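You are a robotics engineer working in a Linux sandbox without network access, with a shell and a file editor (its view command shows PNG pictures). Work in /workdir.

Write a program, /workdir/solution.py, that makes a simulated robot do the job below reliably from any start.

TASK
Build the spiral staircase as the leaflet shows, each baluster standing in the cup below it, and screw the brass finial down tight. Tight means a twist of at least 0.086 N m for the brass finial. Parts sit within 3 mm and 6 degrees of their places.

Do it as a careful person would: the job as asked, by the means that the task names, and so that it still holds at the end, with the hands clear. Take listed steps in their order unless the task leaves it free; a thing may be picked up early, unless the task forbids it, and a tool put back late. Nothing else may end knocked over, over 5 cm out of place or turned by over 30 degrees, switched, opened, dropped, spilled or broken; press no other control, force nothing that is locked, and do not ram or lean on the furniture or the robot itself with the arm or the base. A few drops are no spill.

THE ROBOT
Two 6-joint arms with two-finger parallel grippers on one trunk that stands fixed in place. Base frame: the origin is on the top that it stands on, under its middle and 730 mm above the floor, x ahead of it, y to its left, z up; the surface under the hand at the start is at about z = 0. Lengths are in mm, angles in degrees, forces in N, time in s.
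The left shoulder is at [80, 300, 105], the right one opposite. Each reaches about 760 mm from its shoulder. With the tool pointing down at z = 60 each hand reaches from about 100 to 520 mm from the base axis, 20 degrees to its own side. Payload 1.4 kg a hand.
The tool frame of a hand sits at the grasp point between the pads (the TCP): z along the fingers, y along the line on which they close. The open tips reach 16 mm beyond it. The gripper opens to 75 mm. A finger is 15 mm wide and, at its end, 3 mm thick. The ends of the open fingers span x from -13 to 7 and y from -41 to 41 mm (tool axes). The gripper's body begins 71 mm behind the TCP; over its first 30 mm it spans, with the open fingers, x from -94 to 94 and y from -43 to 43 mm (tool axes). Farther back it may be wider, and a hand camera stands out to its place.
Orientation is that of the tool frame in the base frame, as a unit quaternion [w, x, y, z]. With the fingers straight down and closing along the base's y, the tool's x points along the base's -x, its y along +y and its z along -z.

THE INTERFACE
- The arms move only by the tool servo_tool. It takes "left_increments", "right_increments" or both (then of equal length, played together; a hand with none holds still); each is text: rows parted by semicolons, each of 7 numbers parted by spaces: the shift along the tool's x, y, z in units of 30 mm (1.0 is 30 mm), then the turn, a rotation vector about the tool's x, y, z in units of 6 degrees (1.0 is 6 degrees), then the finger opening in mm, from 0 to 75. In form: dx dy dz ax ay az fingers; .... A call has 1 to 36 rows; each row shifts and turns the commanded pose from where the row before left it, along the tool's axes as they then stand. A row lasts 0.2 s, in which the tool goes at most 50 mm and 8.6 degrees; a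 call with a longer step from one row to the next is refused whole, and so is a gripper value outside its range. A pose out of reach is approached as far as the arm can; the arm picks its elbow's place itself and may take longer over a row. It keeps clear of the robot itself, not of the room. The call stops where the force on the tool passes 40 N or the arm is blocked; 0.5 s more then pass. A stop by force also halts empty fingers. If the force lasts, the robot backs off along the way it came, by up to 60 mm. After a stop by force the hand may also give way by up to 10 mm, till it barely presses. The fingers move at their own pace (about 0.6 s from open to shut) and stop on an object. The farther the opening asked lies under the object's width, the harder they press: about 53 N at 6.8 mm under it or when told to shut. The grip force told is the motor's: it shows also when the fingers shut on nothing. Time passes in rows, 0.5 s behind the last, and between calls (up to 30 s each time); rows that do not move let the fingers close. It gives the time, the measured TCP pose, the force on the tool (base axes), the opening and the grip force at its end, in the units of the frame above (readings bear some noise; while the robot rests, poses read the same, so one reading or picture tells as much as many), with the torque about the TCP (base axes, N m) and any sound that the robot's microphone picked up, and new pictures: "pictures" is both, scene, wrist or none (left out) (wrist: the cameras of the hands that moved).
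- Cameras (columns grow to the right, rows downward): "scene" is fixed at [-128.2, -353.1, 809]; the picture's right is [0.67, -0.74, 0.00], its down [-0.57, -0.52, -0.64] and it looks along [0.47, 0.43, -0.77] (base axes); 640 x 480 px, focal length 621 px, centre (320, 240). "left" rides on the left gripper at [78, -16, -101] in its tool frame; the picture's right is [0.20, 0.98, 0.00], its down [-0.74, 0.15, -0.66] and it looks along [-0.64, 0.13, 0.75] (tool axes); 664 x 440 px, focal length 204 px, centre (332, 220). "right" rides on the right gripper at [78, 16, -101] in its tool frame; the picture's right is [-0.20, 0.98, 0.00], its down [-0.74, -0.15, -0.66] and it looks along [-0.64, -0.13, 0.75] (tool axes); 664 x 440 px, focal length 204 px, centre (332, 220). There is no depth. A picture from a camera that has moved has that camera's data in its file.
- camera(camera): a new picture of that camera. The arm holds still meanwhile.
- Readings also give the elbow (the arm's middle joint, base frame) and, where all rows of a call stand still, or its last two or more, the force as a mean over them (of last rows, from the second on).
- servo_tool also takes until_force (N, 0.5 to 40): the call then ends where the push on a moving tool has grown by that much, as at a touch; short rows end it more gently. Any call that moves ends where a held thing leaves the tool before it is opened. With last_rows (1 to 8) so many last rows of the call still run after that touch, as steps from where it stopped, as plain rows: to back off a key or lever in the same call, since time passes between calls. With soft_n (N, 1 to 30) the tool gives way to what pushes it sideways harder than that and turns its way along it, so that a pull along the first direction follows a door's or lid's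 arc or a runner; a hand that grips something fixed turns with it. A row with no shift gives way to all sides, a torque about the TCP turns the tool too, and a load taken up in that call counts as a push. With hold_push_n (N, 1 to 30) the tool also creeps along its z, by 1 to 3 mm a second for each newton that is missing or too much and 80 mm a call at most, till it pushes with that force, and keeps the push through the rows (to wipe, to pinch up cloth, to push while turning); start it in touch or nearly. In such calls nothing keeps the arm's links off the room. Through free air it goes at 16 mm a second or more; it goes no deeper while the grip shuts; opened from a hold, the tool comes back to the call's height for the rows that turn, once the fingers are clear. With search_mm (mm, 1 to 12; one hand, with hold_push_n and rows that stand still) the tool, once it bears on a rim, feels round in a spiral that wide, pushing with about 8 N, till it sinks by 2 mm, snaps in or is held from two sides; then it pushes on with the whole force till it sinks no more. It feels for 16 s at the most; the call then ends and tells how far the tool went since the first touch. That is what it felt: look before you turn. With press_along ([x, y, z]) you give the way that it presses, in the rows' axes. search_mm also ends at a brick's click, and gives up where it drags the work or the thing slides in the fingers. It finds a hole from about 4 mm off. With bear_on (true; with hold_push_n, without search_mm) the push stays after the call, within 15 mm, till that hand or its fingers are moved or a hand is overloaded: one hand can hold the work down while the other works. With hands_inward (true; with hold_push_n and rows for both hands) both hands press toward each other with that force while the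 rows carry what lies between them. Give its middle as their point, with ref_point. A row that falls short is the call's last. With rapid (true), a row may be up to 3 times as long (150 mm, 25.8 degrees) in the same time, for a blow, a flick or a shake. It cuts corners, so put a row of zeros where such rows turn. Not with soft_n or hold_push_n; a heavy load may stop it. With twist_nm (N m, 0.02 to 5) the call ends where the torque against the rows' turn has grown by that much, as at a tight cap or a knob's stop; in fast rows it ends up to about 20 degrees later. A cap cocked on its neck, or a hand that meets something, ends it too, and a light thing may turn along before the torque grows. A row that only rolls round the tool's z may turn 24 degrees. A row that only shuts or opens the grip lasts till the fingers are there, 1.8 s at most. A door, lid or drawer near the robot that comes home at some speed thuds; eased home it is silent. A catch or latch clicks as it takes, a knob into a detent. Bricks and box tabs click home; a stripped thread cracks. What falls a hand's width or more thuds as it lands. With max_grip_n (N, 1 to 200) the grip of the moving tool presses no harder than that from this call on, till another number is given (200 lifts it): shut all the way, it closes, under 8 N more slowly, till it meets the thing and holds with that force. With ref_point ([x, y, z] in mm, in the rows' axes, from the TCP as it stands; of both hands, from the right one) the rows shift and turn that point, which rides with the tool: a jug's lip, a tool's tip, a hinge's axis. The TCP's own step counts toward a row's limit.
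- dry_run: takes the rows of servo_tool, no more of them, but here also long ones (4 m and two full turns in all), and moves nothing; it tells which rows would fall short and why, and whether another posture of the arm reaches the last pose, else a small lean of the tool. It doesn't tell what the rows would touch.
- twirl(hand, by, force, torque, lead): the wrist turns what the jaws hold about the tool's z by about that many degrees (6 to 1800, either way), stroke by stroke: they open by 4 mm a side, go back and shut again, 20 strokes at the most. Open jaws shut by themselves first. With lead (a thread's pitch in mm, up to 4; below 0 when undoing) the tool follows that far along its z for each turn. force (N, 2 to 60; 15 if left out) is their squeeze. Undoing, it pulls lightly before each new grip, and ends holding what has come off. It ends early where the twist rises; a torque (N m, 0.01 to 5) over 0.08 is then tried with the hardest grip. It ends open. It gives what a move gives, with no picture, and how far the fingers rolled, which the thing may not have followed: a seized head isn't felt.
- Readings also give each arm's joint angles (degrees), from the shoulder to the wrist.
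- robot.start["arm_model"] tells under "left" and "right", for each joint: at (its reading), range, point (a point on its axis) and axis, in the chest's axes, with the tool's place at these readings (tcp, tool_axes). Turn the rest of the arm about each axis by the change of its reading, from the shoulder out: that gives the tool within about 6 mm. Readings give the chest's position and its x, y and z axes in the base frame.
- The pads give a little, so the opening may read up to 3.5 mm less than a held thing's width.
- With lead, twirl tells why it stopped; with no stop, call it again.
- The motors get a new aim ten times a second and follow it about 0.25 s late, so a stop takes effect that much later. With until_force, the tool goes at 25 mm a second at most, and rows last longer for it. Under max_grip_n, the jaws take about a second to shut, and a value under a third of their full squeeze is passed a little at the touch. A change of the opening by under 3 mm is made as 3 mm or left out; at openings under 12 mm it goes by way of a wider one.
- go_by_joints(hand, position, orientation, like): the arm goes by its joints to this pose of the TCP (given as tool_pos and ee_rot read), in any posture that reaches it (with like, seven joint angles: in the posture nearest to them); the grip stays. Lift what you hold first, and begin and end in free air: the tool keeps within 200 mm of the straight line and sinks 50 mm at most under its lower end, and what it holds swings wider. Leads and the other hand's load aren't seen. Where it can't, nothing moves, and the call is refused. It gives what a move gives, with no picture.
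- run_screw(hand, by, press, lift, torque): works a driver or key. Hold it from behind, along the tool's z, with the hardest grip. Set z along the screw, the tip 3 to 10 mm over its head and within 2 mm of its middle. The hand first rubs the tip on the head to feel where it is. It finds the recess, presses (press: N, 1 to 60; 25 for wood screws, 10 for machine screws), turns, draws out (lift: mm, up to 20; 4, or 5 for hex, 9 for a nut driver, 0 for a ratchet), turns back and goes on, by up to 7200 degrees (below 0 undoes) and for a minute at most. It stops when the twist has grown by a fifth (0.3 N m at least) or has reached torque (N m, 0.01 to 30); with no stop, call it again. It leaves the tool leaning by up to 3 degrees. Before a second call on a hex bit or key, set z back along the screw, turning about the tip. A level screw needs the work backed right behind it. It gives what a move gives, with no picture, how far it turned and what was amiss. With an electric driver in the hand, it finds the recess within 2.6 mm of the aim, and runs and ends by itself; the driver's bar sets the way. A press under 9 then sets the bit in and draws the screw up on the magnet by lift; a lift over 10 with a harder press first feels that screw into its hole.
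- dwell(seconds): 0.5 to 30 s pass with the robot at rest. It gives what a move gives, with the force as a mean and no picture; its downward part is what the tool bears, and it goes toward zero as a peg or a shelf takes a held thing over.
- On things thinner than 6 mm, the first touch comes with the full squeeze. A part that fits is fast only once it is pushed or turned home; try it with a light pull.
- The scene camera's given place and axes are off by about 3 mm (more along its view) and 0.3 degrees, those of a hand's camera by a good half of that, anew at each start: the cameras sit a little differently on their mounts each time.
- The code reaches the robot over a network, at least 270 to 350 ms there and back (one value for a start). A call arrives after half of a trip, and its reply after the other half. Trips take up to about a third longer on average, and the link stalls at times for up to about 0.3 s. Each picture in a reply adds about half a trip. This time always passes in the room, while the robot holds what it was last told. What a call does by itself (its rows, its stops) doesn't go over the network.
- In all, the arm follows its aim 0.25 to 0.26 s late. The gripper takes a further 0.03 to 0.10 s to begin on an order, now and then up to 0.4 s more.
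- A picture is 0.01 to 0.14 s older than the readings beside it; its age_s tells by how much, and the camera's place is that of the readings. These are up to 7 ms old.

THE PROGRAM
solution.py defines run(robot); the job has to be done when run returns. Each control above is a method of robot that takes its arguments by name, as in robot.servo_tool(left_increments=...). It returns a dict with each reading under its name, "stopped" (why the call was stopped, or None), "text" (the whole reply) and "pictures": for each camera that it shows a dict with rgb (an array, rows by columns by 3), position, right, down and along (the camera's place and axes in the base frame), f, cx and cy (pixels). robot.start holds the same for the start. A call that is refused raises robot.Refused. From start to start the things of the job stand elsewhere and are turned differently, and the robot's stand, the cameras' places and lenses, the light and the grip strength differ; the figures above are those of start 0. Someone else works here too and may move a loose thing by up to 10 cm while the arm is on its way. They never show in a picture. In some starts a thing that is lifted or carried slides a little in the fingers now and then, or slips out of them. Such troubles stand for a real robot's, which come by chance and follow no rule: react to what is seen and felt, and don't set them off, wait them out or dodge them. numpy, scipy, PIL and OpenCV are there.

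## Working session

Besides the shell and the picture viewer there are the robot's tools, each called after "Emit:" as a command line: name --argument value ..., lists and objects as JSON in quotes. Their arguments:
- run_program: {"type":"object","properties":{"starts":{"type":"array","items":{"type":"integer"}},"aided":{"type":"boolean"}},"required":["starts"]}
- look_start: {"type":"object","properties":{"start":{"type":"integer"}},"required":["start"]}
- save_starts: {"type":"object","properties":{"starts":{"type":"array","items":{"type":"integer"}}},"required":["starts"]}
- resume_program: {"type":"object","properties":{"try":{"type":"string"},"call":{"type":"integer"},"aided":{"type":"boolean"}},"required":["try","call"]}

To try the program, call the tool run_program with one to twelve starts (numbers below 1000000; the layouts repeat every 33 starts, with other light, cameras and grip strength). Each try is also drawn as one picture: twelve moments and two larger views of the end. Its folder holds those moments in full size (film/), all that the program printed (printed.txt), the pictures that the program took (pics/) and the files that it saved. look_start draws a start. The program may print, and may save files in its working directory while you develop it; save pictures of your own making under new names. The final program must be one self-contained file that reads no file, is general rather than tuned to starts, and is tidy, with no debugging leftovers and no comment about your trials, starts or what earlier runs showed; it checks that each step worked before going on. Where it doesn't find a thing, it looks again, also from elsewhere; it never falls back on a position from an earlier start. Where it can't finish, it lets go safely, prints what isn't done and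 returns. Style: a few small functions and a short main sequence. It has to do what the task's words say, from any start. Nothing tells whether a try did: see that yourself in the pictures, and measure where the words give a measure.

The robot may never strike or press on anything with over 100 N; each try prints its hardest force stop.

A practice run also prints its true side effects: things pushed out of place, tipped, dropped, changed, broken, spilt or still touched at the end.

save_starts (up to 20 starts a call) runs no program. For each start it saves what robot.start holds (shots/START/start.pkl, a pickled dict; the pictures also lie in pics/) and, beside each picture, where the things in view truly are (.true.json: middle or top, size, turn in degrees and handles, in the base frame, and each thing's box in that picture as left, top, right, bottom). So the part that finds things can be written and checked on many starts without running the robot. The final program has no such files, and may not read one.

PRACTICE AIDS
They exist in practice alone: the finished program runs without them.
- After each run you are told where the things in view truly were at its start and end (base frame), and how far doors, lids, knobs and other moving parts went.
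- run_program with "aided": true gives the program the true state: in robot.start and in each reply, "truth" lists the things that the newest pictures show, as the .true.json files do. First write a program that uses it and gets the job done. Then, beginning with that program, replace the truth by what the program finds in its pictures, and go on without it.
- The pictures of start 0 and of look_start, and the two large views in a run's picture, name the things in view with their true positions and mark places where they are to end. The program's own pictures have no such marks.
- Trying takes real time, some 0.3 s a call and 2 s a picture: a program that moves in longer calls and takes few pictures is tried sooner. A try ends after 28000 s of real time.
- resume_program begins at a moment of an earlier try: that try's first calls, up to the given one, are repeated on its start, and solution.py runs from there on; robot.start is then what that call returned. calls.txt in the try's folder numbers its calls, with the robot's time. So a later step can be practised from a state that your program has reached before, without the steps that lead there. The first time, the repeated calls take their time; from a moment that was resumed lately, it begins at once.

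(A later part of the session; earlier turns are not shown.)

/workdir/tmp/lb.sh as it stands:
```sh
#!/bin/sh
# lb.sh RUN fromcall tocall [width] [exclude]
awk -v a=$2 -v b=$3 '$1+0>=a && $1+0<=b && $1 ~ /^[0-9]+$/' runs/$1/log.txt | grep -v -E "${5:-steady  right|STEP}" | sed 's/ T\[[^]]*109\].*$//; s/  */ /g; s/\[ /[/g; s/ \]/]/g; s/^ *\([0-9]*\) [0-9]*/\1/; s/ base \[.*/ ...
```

Emit:
run_program --starts '[30,32,0,8,3,10,12,13,15,16,17,18]' --aided true

```text
start 30: the program ran to its end; ended at 3090 s after 1099 calls; force stops 0; side effects: stair tread is still touched; picture: runs/042_start30/film.png
truly, at the start (base frame, mm): tiled stair base middle [348.0, 243.0, 109.0], turned -87.0 degrees; stair tread middle [296.0, 72.0, 41.0], turned 106.0 degrees; stair tread middle [270.0, -29.0, 42.0], turned -90.0 degrees; stair tread middle [120.0, 194.0, 35.0], turned 6.0 degrees; stair tread middle [362.0, -29.0, 42.0], turned -90.0 degrees; stair tread middle [454.0, 68.0, 42.0], turned -90.0 degrees; stair tread middle [551.0, -86.0, 35.0], turned 92.0 degrees; stair tread middle [152.0, 413.0, 35.0], turned -26.0 degrees; stair landing middle [312.0, 416.0, 38.0], turned 68.0 degrees; pole sleeve middle [242.0, 220.0, 33.0], turned -90.0 degrees; brass finial middle [184.0, 290.0, 9.0], turned -71.0 degrees; glazed side panel middle [433.0, -194.0, 45.0], turned -90.0 degrees; glazed side panel middle [471.0, -194.0, 45.0], turned -90.0 degrees; crested ridge middle [445.0, -390.0, 21.0], turned -90.0 degrees; cactus house footing middle [320.0, -390.0, 56.0], turned -90.0 degrees; glazed roof panel middle [352.0, -182.0, 9.0], turned -90.0 degrees
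truly, at the end (base frame, mm): tiled stair base middle [349.0, 243.0, 109.0], turned -87.0 degrees; stair tread middle [365.0, 216.0, 101.0], turned -71.0 degrees; stair tread middle [350.0, 212.0, 84.0], turned -101.0 degrees; stair tread middle [380.0, 243.0, 135.0], turned -11.0 degrees; stair tread middle [323.0, 227.0, 51.0], turned -162.0 degrees; stair tread middle [335.0, 215.0, 67.0], turned -131.0 degrees; stair tread middle [376.0, 228.0, 117.0], turned -41.0 degrees; stair tread middle [376.0, 258.0, 152.0], turned 18.0 degrees; stair landing middle [353.0, 279.0, 169.0], turned 48.0 degrees; pole sleeve middle [214.0, 283.0, 6.0], turned -17.0 degrees; newel post middle [290.0, 258.0, 48.0], turned -38.0 degrees; brass finial middle [191.0, 290.0, 9.0], turned -125.0 degrees; cactus house footing middle [320.0, -390.0, 56.0], turned -90.0 degrees; blue cactus planter middle [243.0, -531.0, 17.0], turned -87.0 degrees; potting bench middle [312.0, -575.0, 22.0], turned -90.0 degrees; glazed roof panel middle [260.0, -182.0, 9.0], turned -90.0 degrees
built 9 real 3051 troubles 12 ['Trouble: something is in the way of the left hand.']

start 32: the program ran to its end; ended at 2642 s after 924 calls; force stops 0; side effects: none; picture: runs/042_start32/film.png
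truly, at the start (base frame, mm): tiled stair base middle [398.0, 315.0, 109.0], turned -94.0 degrees; stair tread middle [256.0, 160.0, 39.0], turned 156.0 degrees; stair tread middle [146.0, 63.0, 35.0], turned 105.0 degrees; stair tread middle [147.0, 188.0, 35.0], turned -39.0 degrees; stair tread middle [362.0, 71.0, 42.0], turned -90.0 degrees; stair tread middle [454.0, 168.0, 42.0], turned -90.0 degrees; stair tread middle [543.0, 0.0, 35.0], turned -172.0 degrees; stair tread middle [151.0, 441.0, 35.0], turned -78.0 degrees; stair landing middle [435.0, 545.0, 33.0], turned -82.0 degrees; pole sleeve middle [242.0, 320.0, 33.0], turned -90.0 degrees; newel post middle [242.0, 270.0, 39.0], turned -90.0 degrees; brass finial middle [360.0, 460.0, 14.0], turned 142.0 degrees; crested ridge middle [445.0, -290.0, 21.0], turned -90.0 degrees; cactus house footing middle [320.0, -290.0, 56.0], turned -90.0 degrees; door gable middle [435.0, -454.0, 74.0], turned 0.0 degrees; glazed side panel middle [433.0, -94.0, 45.0], turned -90.0 degrees
truly, at the end (base frame, mm): tiled stair base middle [398.0, 316.0, 109.0], turned -94.0 degrees; stair tread middle [394.0, 286.0, 84.0], turned -109.0 degrees; stair tread middle [428.0, 312.0, 135.0], turned -19.0 degrees; stair tread middle [410.0, 288.0, 101.0], turned -79.0 degrees; stair tread middle [370.0, 304.0, 51.0], turned -170.0 degrees; stair tread middle [380.0, 292.0, 67.0], turned -140.0 degrees; stair tread middle [426.0, 328.0, 152.0], turned 11.0 degrees; stair tread middle [422.0, 298.0, 118.0], turned -49.0 degrees; stair landing middle [406.0, 351.0, 169.0], turned 42.0 degrees; pole sleeve middle [398.0, 316.0, 178.0], turned -153.0 degrees; newel post middle [342.0, 339.0, 48.0], turned -36.0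 degrees; brass finial middle [398.0, 316.0, 223.0], turned 95.0 degrees; blue cactus planter middle [243.0, -431.0, 17.0], turned -87.0 degrees; cactus house footing middle [320.0, -290.0, 56.0], turned -90.0 degrees; potting bench middle [312.0, -475.0, 22.0], turned -90.0 degrees; door gable middle [435.0, -454.0, 74.0], turned 0.0 degrees
built 11 real 2992 troubles 0 ['The staircase is built and the finial is tight.']

start 0: the program ran to its end; ended at 3830 s after 1324 calls; force stops 0; side effects: none; picture: runs/042_start0/film.png
truly, at the start (base frame, mm): tiled stair base middle [373.0, 125.0, 109.0], turned -83.0 degrees; stair tread middle [270.0, -32.0, 42.0], turned -90.0 degrees; stair tread middle [245.0, -138.0, 38.0], turned -1.0 degrees; stair tread middle [362.0, -32.0, 42.0], turned -90.0 degrees; stair tread middle [110.0, -76.0, 35.0], turned 100.0 degrees; stair tread middle [454.0, -32.0, 42.0], turned -90.0 degrees; stair tread middle [606.0, -128.0, 35.0], turned 47.0 degrees; stair tread middle [419.0, 306.0, 36.0], turned -98.0 degrees; stair landing middle [109.0, 94.0, 33.0], turned 107.0 degrees; pole sleeve middle [242.0, 120.0, 33.0], turned -90.0 degrees; newel post middle [242.0, 70.0, 39.0], turned -90.0 degrees; brass finial middle [240.0, 227.0, 12.0], turned -90.0 degrees; glazed side panel middle [433.0, -294.0, 45.0], turned -90.0 degrees; glazed side panel middle [471.0, -294.0, 45.0], turned -90.0 degrees; glazed roof panel middle [352.0, -282.0, 9.0], turned -90.0 degrees; glazed roof panel middle [260.0, -282.0, 9.0], turned -90.0 degrees
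truly, at the end (base frame, mm): tiled stair base middle [373.0, 125.0, 109.0], turned -83.0 degrees; stair tread middle [391.0, 101.0, 101.0], turned -66.0 degrees; stair tread middle [400.0, 113.0, 118.0], turned -35.0 degrees; stair tread middle [348.0, 108.0, 51.0], turned -158.0 degrees; stair tread middle [403.0, 129.0, 135.0], turned -5.0 degrees; stair tread middle [376.0, 95.0, 84.0], turned -97.0 degrees; stair tread middle [397.0, 144.0, 152.0], turned 26.0 degrees; stair tread middle [360.0, 98.0, 68.0], turned -127.0 degrees; stair landing middle [372.0, 161.0, 169.0], turned 56.0 degrees; pole sleeve middle [373.0, 125.0, 178.0], turned 137.0 degrees; newel post middle [313.0, 137.0, 48.0], turned -130.0 degrees; brass finial middle [373.0, 125.0, 223.0], turned 107.0 degrees; glazed roof panel middle [260.0, -282.0, 9.0], turned -90.0 degrees; cactus house footing middle [320.0, -490.0, 56.0], turned -90.0 degrees; glazed roof panel middle [352.0, -282.0, 9.0], turned -90.0 degrees; glazed side panel middle [433.0, -294.0, 45.0], turned -90.0 degrees
built 11 real 4158 troubles 4 ['The staircase is built and the finial is tight.']

start 8: the program ran to its end; ended at 3037 s after 1029 calls; force stops 0; side effects: none; picture: runs/042_start8/film.png
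truly, at the start (base frame, mm): tiled stair base middle [390.0, 130.0, 109.0], turned -77.0 degrees; stair tread middle [134.0, 39.0, 35.0], turned -44.0 degrees; stair tread middle [270.0, -129.0, 42.0], turned -90.0 degrees; stair tread middle [362.0, -32.0, 42.0], turned -90.0 degrees; stair tread middle [388.0, -152.0, 42.0], turned -4.0 degrees; stair tread middle [448.0, -34.0, 40.0], turned -177.0 degrees; stair tread middle [600.0, -146.0, 35.0], turned 5.0 degrees; stair tread middle [129.0, 194.0, 35.0], turned 58.0 degrees; stair landing middle [369.0, 348.0, 34.0], turned 67.0 degrees; pole sleeve middle [242.0, 120.0, 33.0], turned -90.0 degrees; newel post middle [242.0, 70.0, 39.0], turned -90.0 degrees; brass finial middle [266.0, 313.0, 14.0], turned 67.0 degrees; glazed side panel middle [433.0, -294.0, 45.0], turned -90.0 degrees; glazed side panel middle [471.0, -294.0, 45.0], turned -90.0 degrees; glazed roof panel middle [352.0, -282.0, 9.0], turned -90.0 degrees; glazed roof panel middle [260.0, -282.0, 9.0], turned -90.0 degrees
truly, at the end (base frame, mm): tiled stair base middle [386.0, 129.0, 109.0], turned -76.0 degrees; stair tread middle [407.0, 108.0, 101.0], turned -59.0 degrees; stair tread middle [364.0, 109.0, 51.0], turned -151.0 degrees; stair tread middle [415.0, 121.0, 118.0], turned -28.0 degrees; stair tread middle [415.0, 137.0, 135.0], turned 2.0 degrees; stair tread middle [408.0, 150.0, 152.0], turned 32.0 degrees; stair landing middle [382.0, 165.0, 169.0], turned 62.0 degrees; pole sleeve middle [386.0, 129.0, 178.0], turned -139.0 degrees; newel post middle [325.0, 134.0, 48.0], turned -103.0 degrees; brass finial middle [386.0, 129.0, 223.0], turned 120.0 degrees; glazed roof panel middle [260.0, -282.0, 9.0],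 turned -90.0 degrees; cactus house footing middle [320.0, -490.0, 56.0], turned -90.0 degrees; glazed roof panel middle [352.0, -282.0, 9.0], turned -90.0 degrees; glazed side panel middle [433.0, -294.0, 45.0], turned -90.0 degrees; glazed side panel middle [471.0, -294.0, 45.0], turned -90.0 degrees; crested ridge middle [445.0, -490.0, 21.0], turned -90.0 degrees
built 11 real 3626 troubles 4 ['The staircase is built and the finial is tight.']

start 3: the program ran to its end; ended at 2847 s after 978 calls; force stops 0; side effects: none; picture: runs/042_start3/film.png
truly, at the start (base frame, mm): tiled stair base middle [386.0, 533.0, 109.0], turned -70.0 degrees; stair tread middle [270.0, 368.0, 42.0], turned -90.0 degrees; stair tread middle [73.0, 457.0, 35.0], turned 2.0 degrees; stair tread middle [134.0, 578.0, 35.0], turned 131.0 degrees; stair tread middle [275.0, 257.0, 42.0], turned -84.0 degrees; stair tread middle [454.0, 376.0, 40.0], turned 22.0 degrees; stair tread middle [454.0, 271.0, 42.0], turned -90.0 degrees; stair tread middle [182.0, 796.0, 35.0], turned 30.0 degrees; stair landing middle [415.0, 705.0, 34.0], turned -172.0 degrees; pole sleeve middle [242.0, 520.0, 33.0], turned -90.0 degrees; newel post middle [242.0, 470.0, 39.0], turned -90.0 degrees; brass finial middle [151.0, 454.0, 9.0], turned -165.0 degrees; potting bench middle [312.0, -275.0, 22.0], turned -90.0 degrees; door gable middle [435.0, -254.0, 74.0], turned 0.0 degrees; blue cactus planter middle [243.0, -231.0, 17.0], turned -87.0 degrees; cactus house footing middle [320.0, -90.0, 56.0], turned -90.0 degrees
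truly, at the end (base frame, mm): tiled stair base middle [386.0, 532.0, 109.0], turned -70.0 degrees; stair tread middle [415.0, 526.0, 118.0], turned -23.0 degrees; stair tread middle [414.0, 542.0, 135.0], turned 7.0 degrees; stair tread middle [365.0, 510.0, 51.0], turned -145.0 degrees; stair tread middle [408.0, 512.0, 101.0], turned -53.0 degrees; stair tread middle [405.0, 555.0, 152.0], turned 37.0 degrees; stair tread middle [379.0, 503.0, 68.0], turned -115.0 degrees; stair tread middle [395.0, 503.0, 84.0], turned -84.0 degrees; stair landing middle [378.0, 567.0, 169.0], turned 67.0 degrees; pole sleeve middle [385.0, 532.0, 178.0], turned -12.0 degrees; newel post middle [325.0, 530.0, 48.0], turned -161.0 degrees; brass finial middle [386.0, 532.0, 223.0], turned 161.0 degrees; potting bench middle [312.0, -275.0, 22.0], turned -90.0 degrees; blue cactus planter middle [243.0, -231.0, 17.0], turned -87.0 degrees; door gable middle [435.0, -254.0, 74.0], turned 0.0 degrees; glazed roof panel middle [260.0, 118.0, 9.0], turned -90.0 degrees
built 11 real 3348 troubles 1 ['The staircase is built and the finial is tight.']

start 10: the program ran to its end; ended at 2979 s after 1025 calls; force stops 0; side effects: none; picture: runs/042_start10/film.png
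truly, at the start (base frame, mm): tiled stair base middle [413.0, 134.0, 109.0], turned -88.0 degrees; stair tread middle [142.0, 95.0, 35.0], turned -177.0 degrees; stair tread middle [236.0, -108.0, 38.0], turned -97.0 degrees; stair tread middle [234.0, 208.0, 38.0], turned -132.0 degrees; stair tread middle [362.0, -129.0, 42.0], turned -90.0 degrees; stair tread middle [454.0, -32.0, 42.0], turned -90.0 degrees; stair tread middle [478.0, -136.0, 42.0], turned -126.0 degrees; stair tread middle [338.0, 403.0, 35.0], turned -52.0 degrees; stair landing middle [441.0, 346.0, 33.0], turned 59.0 degrees; pole sleeve middle [242.0, 120.0, 33.0], turned -90.0 degrees; newel post middle [242.0, 70.0, 39.0], turned -90.0 degrees; brass finial middle [124.0, 1.0, 9.0], turned -127.0 degrees; glazed side panel middle [433.0, -294.0, 45.0], turned -90.0 degrees; glazed side panel middle [471.0, -294.0, 45.0], turned -90.0 degrees; glazed roof panel middle [352.0, -282.0, 9.0], turned -90.0 degrees; glazed roof panel middle [260.0, -282.0, 9.0], turned -90.0 degrees
truly, at the end (base frame, mm): tiled stair base middle [370.0, 159.0, 116.0], turned -127.0 degrees; stair tread middle [397.0, 149.0, 161.0], turned -24.0 degrees; stair tread middle [365.0, 130.0, 106.0], turned -113.0 degrees; stair tread middle [392.0, 137.0, 142.0], turned -53.0 degrees; stair tread middle [380.0, 130.0, 124.0], turned -83.0 degrees; stair tread middle [344.0, 152.0, 73.0], turned -173.0 degrees; stair tread middle [352.0, 138.0, 89.0], turned -143.0 degrees; stair tread middle [344.0, 168.0, 57.0], turned 158.0 degrees; stair landing middle [393.0, 178.0, 180.0], turned 7.0 degrees; pole sleeve middle [366.0, 153.0, 185.0], turned 116.0 degrees; newel post middle [337.0, 212.0, 57.0],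 turned -163.0 degrees; brass finial middle [363.0, 149.0, 229.0], turned 22.0 degrees; glazed roof panel middle [260.0, -282.0, 9.0], turned -90.0 degrees; cactus house footing middle [320.0, -490.0, 56.0], turned -90.0 degrees; glazed roof panel middle [352.0, -282.0, 9.0], turned -90.0 degrees; glazed side panel middle [433.0, -294.0, 45.0], turned -90.0 degrees
built 11 real 3536 troubles 3 ['The staircase is built and the finial is tight.']

start 12: the program ran to its end; ended at 2885 s after 991 calls; force stops 0; side effects: none; picture: runs/042_start12/film.png
truly, at the start (base frame, mm): tiled stair base middle [407.0, 122.0, 109.0], turned -175.0 degrees; stair tread middle [147.0, 116.0, 35.0], turned 60.0 degrees; stair tread middle [270.0, -129.0, 42.0], turned -90.0 degrees; stair tread middle [166.0, -141.0, 35.0], turned -74.0 degrees; stair tread middle [586.0, -109.0, 35.0], turned 20.0 degrees; stair tread middle [454.0, -32.0, 42.0], turned -90.0 degrees; stair tread middle [454.0, -129.0, 42.0], turned -90.0 degrees; stair tread middle [212.0, 265.0, 35.0], turned -118.0 degrees; stair landing middle [447.0, 280.0, 33.0], turned -82.0 degrees; pole sleeve middle [242.0, 120.0, 33.0], turned -90.0 degrees; newel post middle [242.0, 70.0, 39.0], turned -90.0 degrees; brass finial middle [138.0, -29.0, 9.0], turned -141.0 degrees; glazed side panel middle [433.0, -294.0, 45.0], turned -90.0 degrees; glazed side panel middle [471.0, -294.0, 45.0], turned -90.0 degrees; glazed roof panel middle [352.0, -282.0, 9.0], turned -90.0 degrees; glazed roof panel middle [260.0, -282.0, 9.0], turned -90.0 degrees
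truly, at the end (base frame, mm): tiled stair base middle [404.0, 120.0, 109.0], turned -177.0 degrees; stair tread middle [380.0, 104.0, 101.0], turned -159.0 degrees; stair tread middle [378.0, 134.0, 68.0], turned 139.0 degrees; stair tread middle [391.0, 94.0, 118.0], turned -128.0 degrees; stair tread middle [422.0, 96.0, 152.0], turned -68.0 degrees; stair tread middle [389.0, 146.0, 51.0], turned 109.0 degrees; stair tread middle [375.0, 119.0, 84.0], turned 170.0 degrees; stair tread middle [407.0, 90.0, 135.0], turned -98.0 degrees; stair landing middle [440.0, 119.0, 169.0], turned -37.0 degrees; pole sleeve middle [405.0, 121.0, 178.0], turned -148.0 degrees; newel post middle [420.0, 179.0, 48.0], turned -107.0 degrees; brass finial middle [404.0, 120.0, 223.0], turned 114.0 degrees; glazed roof panel middle [260.0, -282.0, 9.0], turned -90.0 degrees; cactus house footing middle [320.0, -490.0, 56.0], turned -90.0 degrees; glazed roof panel middle [352.0, -282.0, 9.0], turned -90.0 degrees; glazed side panel middle [433.0, -294.0, 45.0], turned -90.0 degrees
built 11 real 3313 troubles 0 ['The staircase is built and the finial is tight.']

start 13: the program ran to its end; ended at 2900 s after 1008 calls; force stops 0; side effects: none; picture: runs/042_start13/film.png
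truly, at the start (base frame, mm): tiled stair base middle [379.0, 104.0, 109.0], turned -93.0 degrees; stair tread middle [255.0, -114.0, 41.0], turned -7.0 degrees; stair tread middle [167.0, -17.0, 35.0], turned -118.0 degrees; stair tread middle [362.0, -32.0, 42.0], turned -90.0 degrees; stair tread middle [362.0, -129.0, 42.0], turned -90.0 degrees; stair tread middle [454.0, -32.0, 42.0], turned -90.0 degrees; stair tread middle [450.0, -135.0, 40.0], turned 166.0 degrees; stair tread middle [200.0, 296.0, 37.0], turned -176.0 degrees; stair landing middle [438.0, 272.0, 35.0], turned 44.0 degrees; pole sleeve middle [242.0, 120.0, 33.0], turned -90.0 degrees; newel post middle [242.0, 70.0, 39.0], turned -90.0 degrees; brass finial middle [136.0, 111.0, 9.0], turned 104.0 degrees; glazed side panel middle [433.0, -294.0, 45.0], turned -90.0 degrees; glazed side panel middle [471.0, -294.0, 45.0], turned -90.0 degrees; glazed roof panel middle [352.0, -282.0, 9.0], turned -90.0 degrees; glazed roof panel middle [260.0, -282.0, 9.0], turned -90.0 degrees
truly, at the end (base frame, mm): tiled stair base middle [382.0, 108.0, 109.0], turned -91.0 degrees; stair tread middle [396.0, 82.0, 101.0], turned -74.0 degrees; stair tread middle [408.0, 93.0, 118.0], turned -43.0 degrees; stair tread middle [366.0, 82.0, 67.0], turned -135.0 degrees; stair tread middle [355.0, 94.0, 51.0], turned -166.0 degrees; stair tread middle [381.0, 78.0, 84.0], turned -104.0 degrees; stair tread middle [412.0, 107.0, 135.0], turned -13.0 degrees; stair tread middle [409.0, 123.0, 152.0], turned 17.0 degrees; stair landing middle [387.0, 143.0, 169.0], turned 47.0 degrees; pole sleeve middle [382.0, 108.0, 178.0], turned -102.0 degrees; brass finial middle [382.0, 108.0, 223.0], turned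 82.0 degrees; glazed roof panel middle [260.0, -282.0, 9.0], turned -90.0 degrees; cactus house footing middle [320.0, -490.0, 56.0], turned -90.0 degrees; glazed roof panel middle [352.0, -282.0, 9.0], turned -90.0 degrees; glazed side panel middle [433.0, -294.0, 45.0], turned -90.0 degrees; glazed side panel middle [471.0, -294.0, 45.0], turned -90.0 degrees
built 11 real 3371 troubles 2 ['The staircase is built and the finial is tight.']

start 15: the program ran to its end; ended at 2884 s after 1005 calls; force stops 0; side effects: none; picture: runs/042_start15/film.png
truly, at the start (base frame, mm): tiled stair base middle [412.0, 124.0, 109.0], turned -93.0 degrees; stair tread middle [268.0, -13.0, 39.0], turned 23.0 degrees; stair tread middle [270.0, -129.0, 42.0], turned -90.0 degrees; stair tread middle [163.0, -20.0, 35.0], turned -98.0 degrees; stair tread middle [362.0, -129.0, 42.0], turned -90.0 degrees; stair tread middle [454.0, -32.0, 42.0], turned -90.0 degrees; stair tread middle [454.0, -129.0, 42.0], turned -90.0 degrees; stair tread middle [155.0, 194.0, 35.0], turned -113.0 degrees; stair landing middle [415.0, 336.0, 36.0], turned -69.0 degrees; pole sleeve middle [242.0, 120.0, 33.0], turned -90.0 degrees; newel post middle [242.0, 70.0, 39.0], turned -90.0 degrees; brass finial middle [291.0, 225.0, 12.0], turned -93.0 degrees; glazed side panel middle [433.0, -294.0, 45.0], turned -90.0 degrees; glazed side panel middle [471.0, -294.0, 45.0], turned -90.0 degrees; glazed roof panel middle [352.0, -282.0, 9.0], turned -90.0 degrees; glazed roof panel middle [260.0, -282.0, 9.0], turned -90.0 degrees
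truly, at the end (base frame, mm): tiled stair base middle [412.0, 125.0, 109.0], turned -93.0 degrees; stair tread middle [438.0, 139.0, 152.0], turned 15.0 degrees; stair tread middle [442.0, 123.0, 135.0], turned -15.0 degrees; stair tread middle [437.0, 109.0, 118.0], turned -45.0 degrees; stair landing middle [417.0, 160.0, 169.0], turned 45.0 degrees; pole sleeve middle [411.0, 125.0, 178.0], turned -110.0 degrees; newel post middle [355.0, 146.0, 48.0], turned -110.0 degrees; brass finial middle [412.0, 125.0, 223.0], turned 135.0 degrees; glazed roof panel middle [260.0, -282.0, 9.0], turned -90.0 degrees; cactus house footing middle [320.0, -490.0, 56.0], turned -90.0 degrees; glazed roof panel middle [352.0, -282.0, 9.0], turned -90.0 degrees; glazed side panel middle [433.0, -294.0, 45.0], turned -90.0 degrees; glazed side panel middle [471.0, -294.0, 45.0], turned -90.0 degrees; crested ridge middle [445.0, -490.0, 21.0], turned -90.0 degrees; blue cactus planter middle [243.0, -631.0, 17.0], turned -87.0 degrees; potting bench middle [312.0, -675.0, 22.0], turned -90.0 degrees
built 11 real 3461 troubles 0 ['The staircase is built and the finial is tight.']

start 16: the program ran to its end; ended at 3064 s after 1086 calls; force stops 0; side effects: none; picture: runs/042_start16/film.png
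truly, at the start (base frame, mm): tiled stair base middle [393.0, 116.0, 109.0], turned -82.0 degrees; stair tread middle [270.0, -32.0, 42.0], turned -90.0 degrees; stair tread middle [209.0, -138.0, 37.0], turned -5.0 degrees; stair tread middle [362.0, -32.0, 42.0], turned -90.0 degrees; stair tread middle [473.0, -153.0, 42.0], turned 28.0 degrees; stair tread middle [106.0, 112.0, 35.0], turned 130.0 degrees; stair tread middle [444.0, -36.0, 40.0], turned 98.0 degrees; stair tread middle [229.0, 328.0, 36.0], turned -125.0 degrees; stair landing middle [369.0, 293.0, 37.0], turned -105.0 degrees; pole sleeve middle [242.0, 120.0, 33.0], turned -90.0 degrees; newel post middle [242.0, 70.0, 39.0], turned -90.0 degrees; brass finial middle [195.0, 218.0, 9.0], turned 48.0 degrees; glazed side panel middle [433.0, -294.0, 45.0], turned -90.0 degrees; glazed side panel middle [471.0, -294.0, 45.0], turned -90.0 degrees; glazed roof panel middle [352.0, -282.0, 9.0], turned -90.0 degrees; glazed roof panel middle [260.0, -282.0, 9.0], turned -90.0 degrees
truly, at the end (base frame, mm): tiled stair base middle [388.0, 121.0, 109.0], turned -85.0 degrees; stair tread middle [362.0, 105.0, 51.0], turned -160.0 degrees; stair tread middle [415.0, 109.0, 118.0], turned -37.0 degrees; stair tread middle [374.0, 94.0, 68.0], turned -129.0 degrees; stair tread middle [405.0, 97.0, 101.0], turned -67.0 degrees; stair tread middle [390.0, 91.0, 84.0], turned -98.0 degrees; stair tread middle [417.0, 124.0, 135.0], turned -7.0 degrees; stair tread middle [412.0, 139.0, 152.0], turned 23.0 degrees; stair landing middle [388.0, 157.0, 169.0], turned 53.0 degrees; pole sleeve middle [387.0, 121.0, 178.0], turned -142.0 degrees; newel post middle [328.0, 135.0, 48.0], turned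 -131.0 degrees; brass finial middle [388.0, 121.0, 223.0], turned 120.0 degrees; glazed roof panel middle [260.0, -282.0, 9.0], turned -90.0 degrees; cactus house footing middle [320.0, -490.0, 56.0], turned -90.0 degrees; glazed roof panel middle [352.0, -282.0, 9.0], turned -90.0 degrees; glazed side panel middle [433.0, -294.0, 45.0], turned -90.0 degrees
built 11 real 3673 troubles 2 ['The staircase is built and the finial is tight.']

start 17: the program ran to its end; ended at 2930 s after 1038 calls; force stops 0; side effects: none; picture: runs/042_start17/film.png
truly, at the start (base frame, mm): tiled stair base middle [366.0, 165.0, 109.0], turned -89.0 degrees; stair tread middle [204.0, 18.0, 37.0], turned -171.0 degrees; stair tread middle [270.0, -79.0, 42.0], turned -90.0 degrees; stair tread middle [362.0, 18.0, 42.0], turned -90.0 degrees; stair tread middle [362.0, -79.0, 42.0], turned -90.0 degrees; stair tread middle [454.0, 18.0, 42.0], turned -90.0 degrees; stair tread middle [454.0, -79.0, 42.0], turned -90.0 degrees; stair landing middle [437.0, 410.0, 33.0], turned -47.0 degrees; pole sleeve middle [242.0, 170.0, 33.0], turned -90.0 degrees; newel post middle [242.0, 120.0, 39.0], turned -90.0 degrees; brass finial middle [149.0, 190.0, 9.0], turned 113.0 degrees; glazed side panel middle [433.0, -244.0, 45.0], turned -90.0 degrees; glazed side panel middle [471.0, -244.0, 45.0], turned -90.0 degrees; glazed roof panel middle [352.0, -232.0, 9.0], turned -90.0 degrees; crested ridge middle [445.0, -440.0, 21.0], turned -90.0 degrees; glazed roof panel middle [260.0, -232.0, 9.0], turned -90.0 degrees
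truly, at the end (base frame, mm): tiled stair base middle [364.0, 165.0, 109.0], turned -89.0 degrees; stair tread middle [349.0, 139.0, 68.0], turned -133.0 degrees; stair tread middle [338.0, 150.0, 51.0], turned -164.0 degrees; stair tread middle [365.0, 135.0, 84.0], turned -102.0 degrees; stair tread middle [390.0, 151.0, 118.0], turned -40.0 degrees; stair tread middle [380.0, 140.0, 101.0], turned -71.0 degrees; stair tread middle [394.0, 166.0, 135.0], turned -11.0 degrees; stair tread middle [390.0, 181.0, 152.0], turned 19.0 degrees; stair landing middle [367.0, 201.0, 169.0], turned 50.0 degrees; pole sleeve middle [364.0, 166.0, 178.0], turned -143.0 degrees; newel post middle [306.0, 183.0, 48.0], turned -128.0 degrees; brass finial middle [364.0, 165.0, 223.0], turned 145.0 degrees; cactus house footing middle [320.0, -440.0, 56.0], turned -90.0 degrees; glazed roof panel middle [260.0, -232.0, 9.0], turned -90.0 degrees; glazed roof panel middle [352.0, -232.0, 9.0], turned -90.0 degrees; glazed side panel middle [433.0, -244.0, 45.0], turned -90.0 degrees
built 11 real 3426 troubles 1 ['The staircase is built and the finial is tight.']

start 18: the program ran to its end; ended at 2881 s after 983 calls; force stops 0; side effects: none; picture: runs/042_start18/film.png
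truly, at the start (base frame, mm): tiled stair base middle [402.0, 122.0, 109.0], turned -3.0 degrees; stair tread middle [270.0, -32.0, 42.0], turned -90.0 degrees; stair tread middle [270.0, -129.0, 42.0], turned -90.0 degrees; stair tread middle [157.0, 100.0, 35.0], turned -50.0 degrees; stair tread middle [367.0, -27.0, 40.0], turned 17.0 degrees; stair tread middle [98.0, -20.0, 35.0], turned 74.0 degrees; stair tread middle [500.0, -102.0, 37.0], turned 17.0 degrees; stair tread middle [282.0, 375.0, 35.0], turned 93.0 degrees; stair landing middle [235.0, 254.0, 38.0], turned -93.0 degrees; pole sleeve middle [242.0, 120.0, 33.0], turned -90.0 degrees; newel post middle [242.0, 70.0, 39.0], turned -90.0 degrees; brass finial middle [295.0, 59.0, 9.0], turned -36.0 degrees; glazed side panel middle [433.0, -294.0, 45.0], turned -90.0 degrees; glazed side panel middle [471.0, -294.0, 45.0], turned -90.0 degrees; glazed roof panel middle [352.0, -282.0, 9.0], turned -90.0 degrees; glazed roof panel middle [260.0, -282.0, 9.0], turned -90.0 degrees
truly, at the end (base frame, mm): stair tread middle [431.0, 121.0, 84.0], turned -19.0 degrees; stair tread middle [418.0, 149.0, 118.0], turned 42.0 degrees; stair tread middle [428.0, 137.0, 101.0], turned 12.0 degrees; stair tread middle [404.0, 155.0, 135.0], turned 72.0 degrees; stair tread middle [389.0, 153.0, 152.0], turned 101.0 degrees; stair landing middle [366.0, 133.0, 169.0], turned 132.0 degrees; pole sleeve middle [400.0, 125.0, 178.0], turned -88.0 degrees; brass finial middle [401.0, 125.0, 223.0], turned 40.0 degrees; glazed roof panel middle [260.0, -282.0, 9.0], turned -90.0 degrees; cactus house footing middle [320.0, -490.0, 56.0], turned -90.0 degrees; glazed roof panel middle [352.0, -282.0,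 9.0], turned -90.0 degrees; glazed side panel middle [433.0, -294.0, 45.0], turned -90.0 degrees; glazed side panel middle [471.0, -294.0, 45.0], turned -90.0 degrees; crested ridge middle [445.0, -490.0, 21.0], turned -90.0 degrees; blue cactus planter middle [243.0, -631.0, 17.0], turned -87.0 degrees; potting bench middle [312.0, -675.0, 22.0], turned -90.0 degrees
built 11 real 3264 troubles 0 ['The staircase is built and the finial is tight.']
```

```bash
cd /workdir; grep Trouble runs/042_start*/log.txt | sed 's/runs.042_//; s/.log.txt//' | cut -c1-150
```

```text
start0: 668  1843 Trouble: the sleeve is not where it was.
start0: 769  2135 Trouble: the sleeve is not where it was.
start0: 812  2262 Trouble: neither hand can get at the next sleeve.
start0: 922  2574 Trouble: the sleeve has slipped from the left hand.
start10: 711  1993 Trouble: the finial has turned in the fingers.
start10: 756  2128 Trouble: the finial has turned in the fingers.
start10: 944  2761 Trouble: the finial is not where it should be.
start13: 439  1216 Trouble: the left arm cannot reach a pose.
start13: 447  1236 Trouble: the left arm cannot reach a pose.
start16: 643  1747 Trouble: the tread sticks on the pole.
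start16: 662  1801 Trouble: the tread sticks on the pole.
start17: 707  1906 Trouble: the finial has slipped from the left hand.
start3: 739  2088 Trouble: the finial does not go on.
start30: 306   856 Trouble: the left arm cannot reach a pose.
start30: 309   859 Trouble: the left arm cannot reach a pose.
start30: 685  1887 Trouble: the tread has turned in the fingers.
start30: 782  2153 Trouble: the sleeve is not where it should be.
start30: 806  2216 Trouble: neither hand can get at the next sleeve.
start30: 833  2290 Trouble: neither hand can get at the next sleeve.
start30: 871  2414 Trouble: the sleeve has slipped from the left hand.
start30: 903  2511 Trouble: neither hand can get at the next sleeve.
start30: 929  2587 Trouble: neither hand can get at the next sleeve.
start30: 958  2663 Trouble: neither hand can get at the next sleeve.
start30:1065  2988 Trouble: something is in the way of the left hand.
start30:1097  3087 Trouble: something is in the way of the left hand.
start8: 300   861 Trouble: the tread sticks on the pole.
start8: 390  1092 Trouble: the left arm cannot reach a pose.
start8: 716  2046 Trouble: the finial does not go on.
start8: 740  2117 Trouble: the finial has turned in the fingers.
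```

```bash
cd /workdir && grep -n "STEP 1[0-2]\|STACK" runs/042_start10/log.txt | cut -c1-200; grep -o "^ *[0-9]* .*base \[.*" runs/042_start10/log.txt | awk '{n=$1; sub(/.*base \[/,""); print n, $0}' | awk '{k=$0; sub(/^[^T]*T/,"",k); if(k!=p) print; p=k}' | cut -c1-100 | head -40
```

```text
212: 601  1689 STEP 10 sleeve cpu 121 mem 238
218: 615  1726 STEP 10 sleeve cpu 121 mem 238
231: 646  1813 STEP 11 finial cpu 123 mem 238
237: 663  1862 STEP 11 finial cpu 124 mem 238
260: 714  2001 STEP 11 finial cpu 126 mem 238
265: 728  2047 STEP 11 finial cpu 128 mem 238
271: 744  2089 STEP 11 finial cpu 129 mem 238
278: 759  2136 STEP 11 finial cpu 129 mem 238
289: 795  2247 STEP 12 cpu 132 mem 238
292: 803  2272    STACK find_axis [423.0, 161.0] -98.0 t57:0/7 p58:-134/10 t72:0/7 t88:-1/8 t105:0/8 t123:-1/8 t142:-1/7 t160:-1/6 l180:-31/4 s186:171/5 f236:147/6
299: 838  2395    STACK find_axis [417.0, 161.0] -100.0 t57:-1/7 p58:-136/9 t72:-1/7 t88:-1/8 t105:-1/8 t123:-1/8 t142:-1/7 t160:-2/6 l180:-32/4 s186:155/6 f234:-90/6
306: 873  2518    STACK find_axis [403.0, 158.0] -109.0 t57:0/7 p58:-145/9 t72:0/7 t88:0/8 t106:0/8 t124:0/8 t142:-1/7 t161:-31/6 l180:-31/4 s186:146/5 f233:29/6
313: 909  2645    STACK find_axis [391.0, 157.0] -115.0 t57:-1/7 p58:-152/10 t72:-1/7 t88:-1/7 t105:-1/8 t123:-1/8 t142:-1/7 t161:-32/6 l180:-32/4 s186:129/6 f231:163/6
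323: 946  2764 STEP 12 cpu 137 mem 238
327: 959  2798    STACK find_axis [371.0, 159.0] -126.0 t57:-1/6 p57:-162/10 t73:-1/6 t89:-2/6 t106:-2/6 t124:-2/6 t142:-3/6 t161:-34/6 l180:-34/6 s185:114/6 f230:54/6
333: 980  2857    STACK find_axis [371.0, 159.0] -126.0 t57:-1/6 p57:-162/10 t73:-2/6 t89:-2/6 t106:-3/6 t124:-3/6 t142:-4/6 t161:-35/6 l180:-35/6 s185:113/6 f229:24/6
334: 980  2857 STEP 12 cpu 138 mem 238
339: 995  2895    STACK untwist [370.0, 159.0] -126.0 t57:-1/6 p57:-163/10 t73:-2/6 t89:-2/6 t106:-2/6 t124:-2/6 t142:-2/6 t161:-33/6 l180:-32/6 s185:116/6 f229:26/6
340: 995  2895 STEP 12 cpu 139 mem 238
343:1002  2916    STACK find_axis [370.0, 159.0] -126.0 t57:-1/6 p57:-163/10 t73:-2/6 t89:-2/6 t106:-2/6 t124:-2/6 t142:-2/6 t161:-33/6 l180:-32/6 s185:116/6 f229:26/6
349:1022  2968    STACK find_axis [370.0, 159.0] -127.0 t57:0/6 p57:-163/10 t73:-1/6 t89:-1/6 t106:-1/6 t124:-1/6 t142:-1/6 t161:-32/6 l180:-31/6 s185:116/6 f229:22/6
89 414.6 132.   14. ] -88
89 414.6 132.  109. ] y-88 T[413 134 109] y-88 t0
707 414.6 130.7] T[411 136 109] y-86 t0
751 426.6 168.8] T[423 161 117] y-98 t6
792 425.9 169.1] T[423 162 117] y-98 t6
```

```bash
cd /workdir && sed -n '231,292p' runs/042_start10/log.txt | cut -c1-205
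```

```text
 646  1813 STEP 11 finial cpu 123 mem 238
 646  1813 take  left finial@[135.  16.   5.] ~b0/90 False
 651  1826    refit True finial [124.8  -1.1   4.7] y69 T[124   1   9] y-127 t93 lag[-0.3  0.9 -0.7] Lf0.70 Lf0.50
 653  1831    refit True finial [125.6  -2.4   4.8] y73 T[124   1   9] y-127 t93 lag[-0.1  2.2 -1.9] Lf0.70 Lf0.48
 655  1835    refit True finial [124.2  -2.8   4.8] y75 T[124   1   9] y-127 t93 lag[-0.1  0.4  0.6] Lf0.71 Lf0.40
 663  1862    took hand[ 0.7 -0.1 -2.9][-0.8 -0.1  0. ] w16.4 Lf0.89
 663  1862 STEP 11 finial cpu 124 mem 238
 663  1862 thread   250.0
 667  1878 touch_down   250.0
 668  1878    sight [-1.4 -0.1 21.5] a250.0 hand[ 0.7  0.2 -2.9][-0.  -0.1  0. ] w16.4 lag[ 0.1 -0.4 -1.7] Lf0.76 Ls0.81 base [414.6 130.7] T[413 134 109] y-88 t0
 672  1891    sight [-5.5  1.2 10.8] a250.1 hand[ 1.2  0.4 -3.8][-1.1 -0.3  0. ] w16.4 lag[-0.4  0.5  5. ] Lf0.59 Ls0.89 base [414.6 130.7] T[413 134 109] y-88 t0
 675  1899    sight [-2.1  1.1 25. ] a249.7 hand[ 2.8  0.4 -1.6][-0.2 -0.3 -0.1] w16.4 lag[-0.6 -1.1  1.2] Lf0.79 Ls0.82 base [414.6 130.7] T[413 134 109] y-88 t0
 677  1904    sight [-0.2 -0.8 14.9] a250.1 hand[ 2.8  0.6 -1.7][-0.2 -0.4  0. ] w16.4 lag[ 0.1  0.2 -0.8] Lf0.67 Ls0.90 base [414.6 130.7] T[413 134 109] y-88 t0
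 679  1910    sight [-0.6  1.  12.9] a250.0 hand[ 2.8  0.5 -1.7][-0.1 -0.5  0. ] w16.4 lag[-0.1 -0.   6.9] Lf0.76 Ls0.89 base [414.6 130.7] T[413 134 109] y-88 t0
 681  1914    sight [-0.7  1.5 21.5] a249.7 hand[ 2.8  0.5 -1.6][-0.1 -0.3  0. ] w16.4 lag[-0.7 -1.1  0.6] Lf0.80 Ls0.79 base [414.6 130.7] T[413 134 109] y-88 t0
 683  1919    sight [-0.8 -0.9 17.3] a249.9 hand[ 2.7  0.5 -1.6][ 0.1 -0.4 -0. ] w16.4 lag[-0.7 -0.1 -0.3] Lf0.70 Ls0.88 base [414.6 130.7] T[413 134 109] y-88 t0
 685  1923    sight [-0.7 -2.2 17.4] a249.9 hand[ 2.8  0.4 -1.6][-0.1 -0.4 -0.1] w16.4 lag[ 0.2 -0.1  0.5] Lf0.75 Ls0.79 base [414.6 130.7] T[413 134 109] y-88 t0
 687  1930    sight [-0.4 -2.4 11.2] a250.1 hand[ 2.8  0.4 -1.7][-0.2 -0.4 -0.1] w16.4 lag[ 0.4 -0.5  6.7] Lf0.74 Ls0.92 base [414.6 130.7] T[413 134 109] y-88 t0
 689  1934    sight [ 0.1 -0.7 19.6] a250.3 hand[ 3.   0.9 -2. ][-0.9 -0.5  0.2] w16.4 lag[-1.  -0.1 -0.9] Lf0.73 Ls0.81 base [414.6 130.7] T[413 134 109] y-88 t0
 693  1945    sight [ 1.1  1.  17.1] a249.9 hand[ 2.7  0.5 -1.5][ 0.  -0.3 -0. ] w16.2 lag[0.4 0.5 0.7] Lf0.74 Ls0.88 base [414.6 130.7] T[413 134 109] y-88 t0
 695  1949    sight [ 0.9  2.5 16.8] a250.0 hand[ 2.7  0.5 -1.5][ 0.1 -0.3 -0.1] w16.2 lag[-0.5 -0.4 -0.4] Lf0.80 Ls0.88 base [414.6 130.7] T[413 134 109] y-88 t0
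 697  1956    sight [-0.6  1.2 12.6] a250.2 hand[ 2.9  0.5 -1.8][-0.8 -0.4  0.1] w16.2 lag[ 0.8 -0.1  8.1] Lf0.67 Ls0.92 base [414.6 130.7] T[413 134 109] y-88 t0
 699  1960    sight [-0.2  1.8 21.2] a250.2 hand[ 3.   0.8 -2.1][-1.2 -0.5  0.1] w16.2 lag[ 0.1 -0.3  1.5] Lf0.76 Ls0.73 base [414.6 130.7] T[413 134 109] y-88 t0
 701  1965    sight [-0.9 -4.4 15.3] a250.3 hand[ 3.   0.7 -2.1][-1.3 -0.5  0.3] w16.2 lag[ 0.3  0.8 -0.6] Lf0.68 Ls0.81 base [414.6 130.7] T[413 134 109] y-88 t0
 703  1971    sight [-1.4 -5.   4.2] a250.0 hand[ 3.8  0.5 -3.3][-1.9 -0.5  0.1] w16.2 lag[0.8 0.6 1.2] Lf0.76 Ls0.89 base [414.6 130.7] T[413 134 109] y-88 t0
 707  1982    sight [-0.9 -2.4  5.3] a250.3 hand[ 2.6  0.1 -1.3][-1.8 -0.5 -0. ] w16.4 lag[ -1.9   1.5 -12.4] Lf0.58 Ls0.84 base [414.6 130.7] T[411 136 109] y-86 t0
 711  1993 Trouble: the finial has turned in the fingers.
 711  1993 steady  left
 713  2000 steady  right
 714  2001 STEP 11 finial cpu 126 mem 238
 714  2001 relocate 
 720  2020 set_aside  left
 720  2020 put_down  left [ 145. -117.   15.]
 728  2047    refit True finial [ 129.6 -120.7    8.3] y-7 T[ 133 -117    9] y-97 t93 lag[ 0.1  0.8 -5.6] Lf0.59 Lf0.78 Lf0.63 Lf0.49
 728  2047 STEP 11 finial cpu 128 mem 238
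 728  2047 take  left finial@[ 147. -120.    8.] b0/105 False
 732  2054    refit True finial [ 131.8 -119.4    8.3] y-6 T[ 133 -117    9] y-97 t93 lag[ 0.7  0.5 -1.3] Lf0.84 Lf0.46
 734  2059    refit True finial [ 130.5 -119.4    8.3] y14 T[ 133 -117    9] y-97 t93 lag[-0.3  0.7 -5.2] Lf0.74 Lf0.60
 736  2063    refit True finial [ 130.4 -120.     8.3] y41 T[ 133 -117    9] y-97 t93 lag[-0.2  0.7 -0.7] Lf0.69 Lf0.52
 744  2089    took hand[ 2.1  0.3 -2.4][-1.4  0.1  0.1] w16.4 Lf0.73
 744  2089 STEP 11 finial cpu 129 mem 238
 744  2089 thread   -95.0
 750  2112 touch_down   -95.0
 751  2112    sight [ 0.2 -1.7 22.8] a-94.9 hand[ 1.8  0.3 -2.1][-0.3  0.2  0.1] w16.4 lag[-0.2  1.4  0.7] Lf0.71 Ls0.79 base [426.6 168.8] T[423 161 117] y-98 t6
 756  2128 Trouble: the finial has turned in the fingers.
 756  2128 steady  left
 758  2134 steady  right
 759  2136 STEP 11 finial cpu 129 mem 238
 759  2136 relocate 
 766  2160 thread   250.0
 771  2179 touch_down   250.0
 772  2179    sight [-2.8 -2.6 20.2] a249.9 hand[ 1.3 -0.1 -1. ][-2.3 -0.1  0.1] w16.2 lag[ 0.1 -0.6 -1.7] Lf0.68 Lf0.62 Lf0.61 Ls0.95 base [425.9 169.1] T[423 161 117] y-98 t6
 776  2193    sight [-4.5  2.2 11.7] a249.8 hand[ 1.2 -0.1 -0.9][-1.3 -0.1 -0. ] w16.2 lag[-0.4  0.   8.1] Lf0.70 Ls1.00 base [425.9 169.1] T[423 161 117] y-98 t6
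 781  2208    sight [-0.6  0.2 25. ] a250.0 hand[ 1.1 -0.4 -0.3][-3.8 -0.1  0.1] w16.2 lag[-1.3 -0.5  1.8] Lf0.69 Ls0.89 base [425.9 169.1] T[423 161 117] y-98 t6
 783  2212    sight [-1.3  1.4 17.1] a249.7 hand[ 1.3 -0.4 -0.5][-2.6 -0.2 -0.1] w16.2 lag[-1.1  0.4  0. ] Lf0.69 Ls0.95 base [425.9 169.1] T[423 161 117] y-98 t6
 787  2223    sight [ 1.  -0.3 16.6] a250.2 hand[ 1.2 -0.3 -0.4][-3.  -0.2  0.1] w16.2 lag[-0.1 -0.  -0.1] Lf0.60 Ls0.92 base [425.9 169.1] T[423 161 117] y-98 t6
 792  2240    sight [ 0.1 -0.3  6.8] a250.0 hand[-1.7 -0.3  1.6][-0.2  0.  -0.1] w16.4 lag[ 1.7 -0.4  1.5] Lf0.86 Ls0.92 base [425.9 169.1] T[423 162 117] y-98 t6
 795  2247    accept True [-0.3  0.1  4.3] [  -1.    -1.2 -110. ] finial [422.1 147.6 234.5] y-14 T[422 149 236] y147 t6 Lf0.79 Ls0.90
 795  2247 STEP 12 cpu 132 mem 238
 795  2247 tighten 
 803  2272    axis gap 5.5 finial [422.5 146.1 230.3] y97 T[422 149 236] y147 t6 T[423 161 117] y-98 t6 Lf0.71 Ls0.97 Lf0.73 Ls0.88
 803  2272    STACK find_axis [423.0, 161.0] -98.0 t57:0/7 p58:-134/10 t72:0/7 t88:-1/8 t105:0/8 t123:-1/8 t142:-1/7 t160:-1/6 l180:-31/4 s186:171/5 f236:147/6
```

View /workdir/runs/042_start10/film.png

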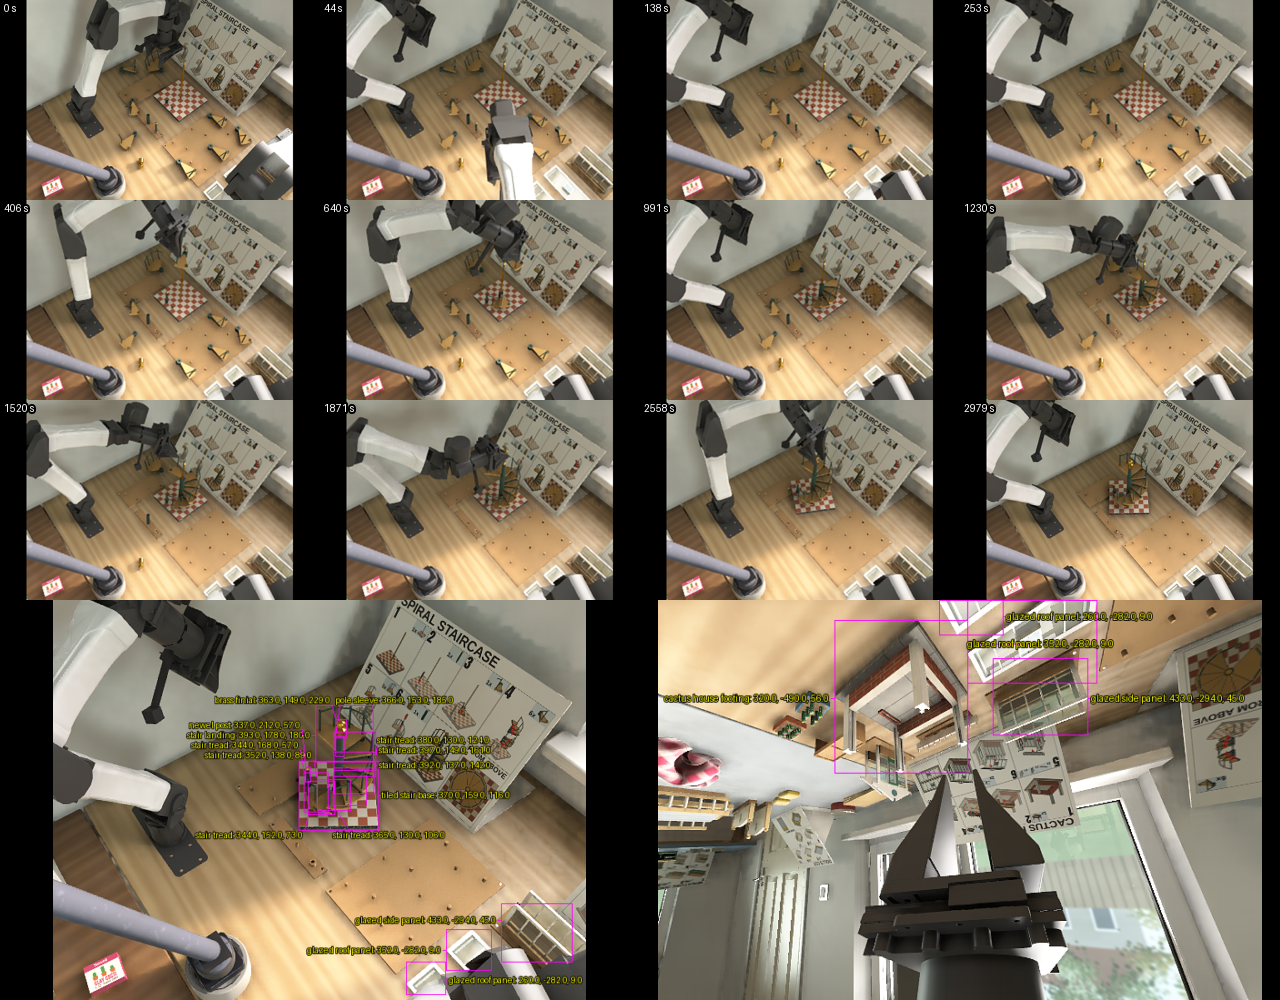

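```bash
cd /workdir && sh tmp/lb.sh 042_start30 760 1100 165 | grep -v "steady\|found; missing" | head -90
```

```text
762 sight [1 -1 80] a-75 hand[10 1 -2][-0 2 -0] w11 lag[1 1 -0] Ls0.94 Lr0.92
766 sight [-0 -0 72] a-74 hand[10 1 -2][0 1 -0] w11 lag[1 -0 -0] Ls0.93 Lr0.88
769 sight [0 -0 72] a-75 hand[10 1 -2][0 1 -0] w11 lag[0 0 -0] Ls0.91 Lr0.89
771 sight [0 -1 60] a-75 hand[11 1 1][0 0 0] w11 lag[0 -0 -0] Ls0.84 Lr0.94
771 lower [348 249 150] ..
777 lags 0 -1 0 1 0 way [[57.0, -75], [7.0, -75]]
777 set_home -75.0
778 sight [-0 -0 6] a-75 hand[11 1 3][-0 -0 0] w11 lag[-0 0 -1] Ls0.64 Ll0.90
782 Trouble: the sleeve is not where it should be.
784 relocate 
787 search sleeve [348 251 181]
806 Trouble: neither hand can get at the next sleeve.
808 relocate 
814 search sleeve [263 278 9]
833 Trouble: neither hand can get at the next sleeve.
835 relocate 
838 search sleeve [263 277 9]
857 take left sleeve@[231 311 12] ~b0/90 False
861 refit True sleeve [211 292 10] y26 T[210 281 9] y-63 t96 lag[1 -0 -0] Ls0.00 Ls0.00 Ls0.00 Ls0.66
863 refit True sleeve [211 292 9] y27 T[210 281 9] y-63 t96 lag[-0 0 -1] Ls0.73
865 refit True sleeve [211 292 9] y27 T[210 281 9] y-63 t96 lag[-1 0 -1] Ls0.90
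871 Trouble: the sleeve has slipped from the left hand.
875 relocate 
881 search sleeve [204 297 20]
903 Trouble: neither hand can get at the next sleeve.
905 relocate 
909 search sleeve [264 211 8]
929 Trouble: neither hand can get at the next sleeve.
931 relocate 
940 search sleeve [264 278 8]
958 Trouble: neither hand can get at the next sleeve.
960 relocate 
964 search sleeve [434 222 14]
1059 restage left sleeve@[276 333 13] ~b0/135 [141 120 6]
1059 take left sleeve@[276 333 13] ~b0/135
1063 refit True sleeve [283 333 14] y-50 T[214 283 6] y-17 t90 lag[0 2 0] Ls0.76 Ls0.58 Ls0.76 Ls0.63
1065 Trouble: something is in the way of the left hand.
1067 relocate 
1071 search sleeve [283 333 14]
1090 take left sleeve@[261 310 9] ~b0/90 False
1095 refit True sleeve [265 277 10] y-98 T[214 283 6] y-17 t90 lag[-2 1 -0] Ls0.84 Ls0.63 Ls0.00 Ls0.56
1097 Trouble: something is in the way of the left hand.
```

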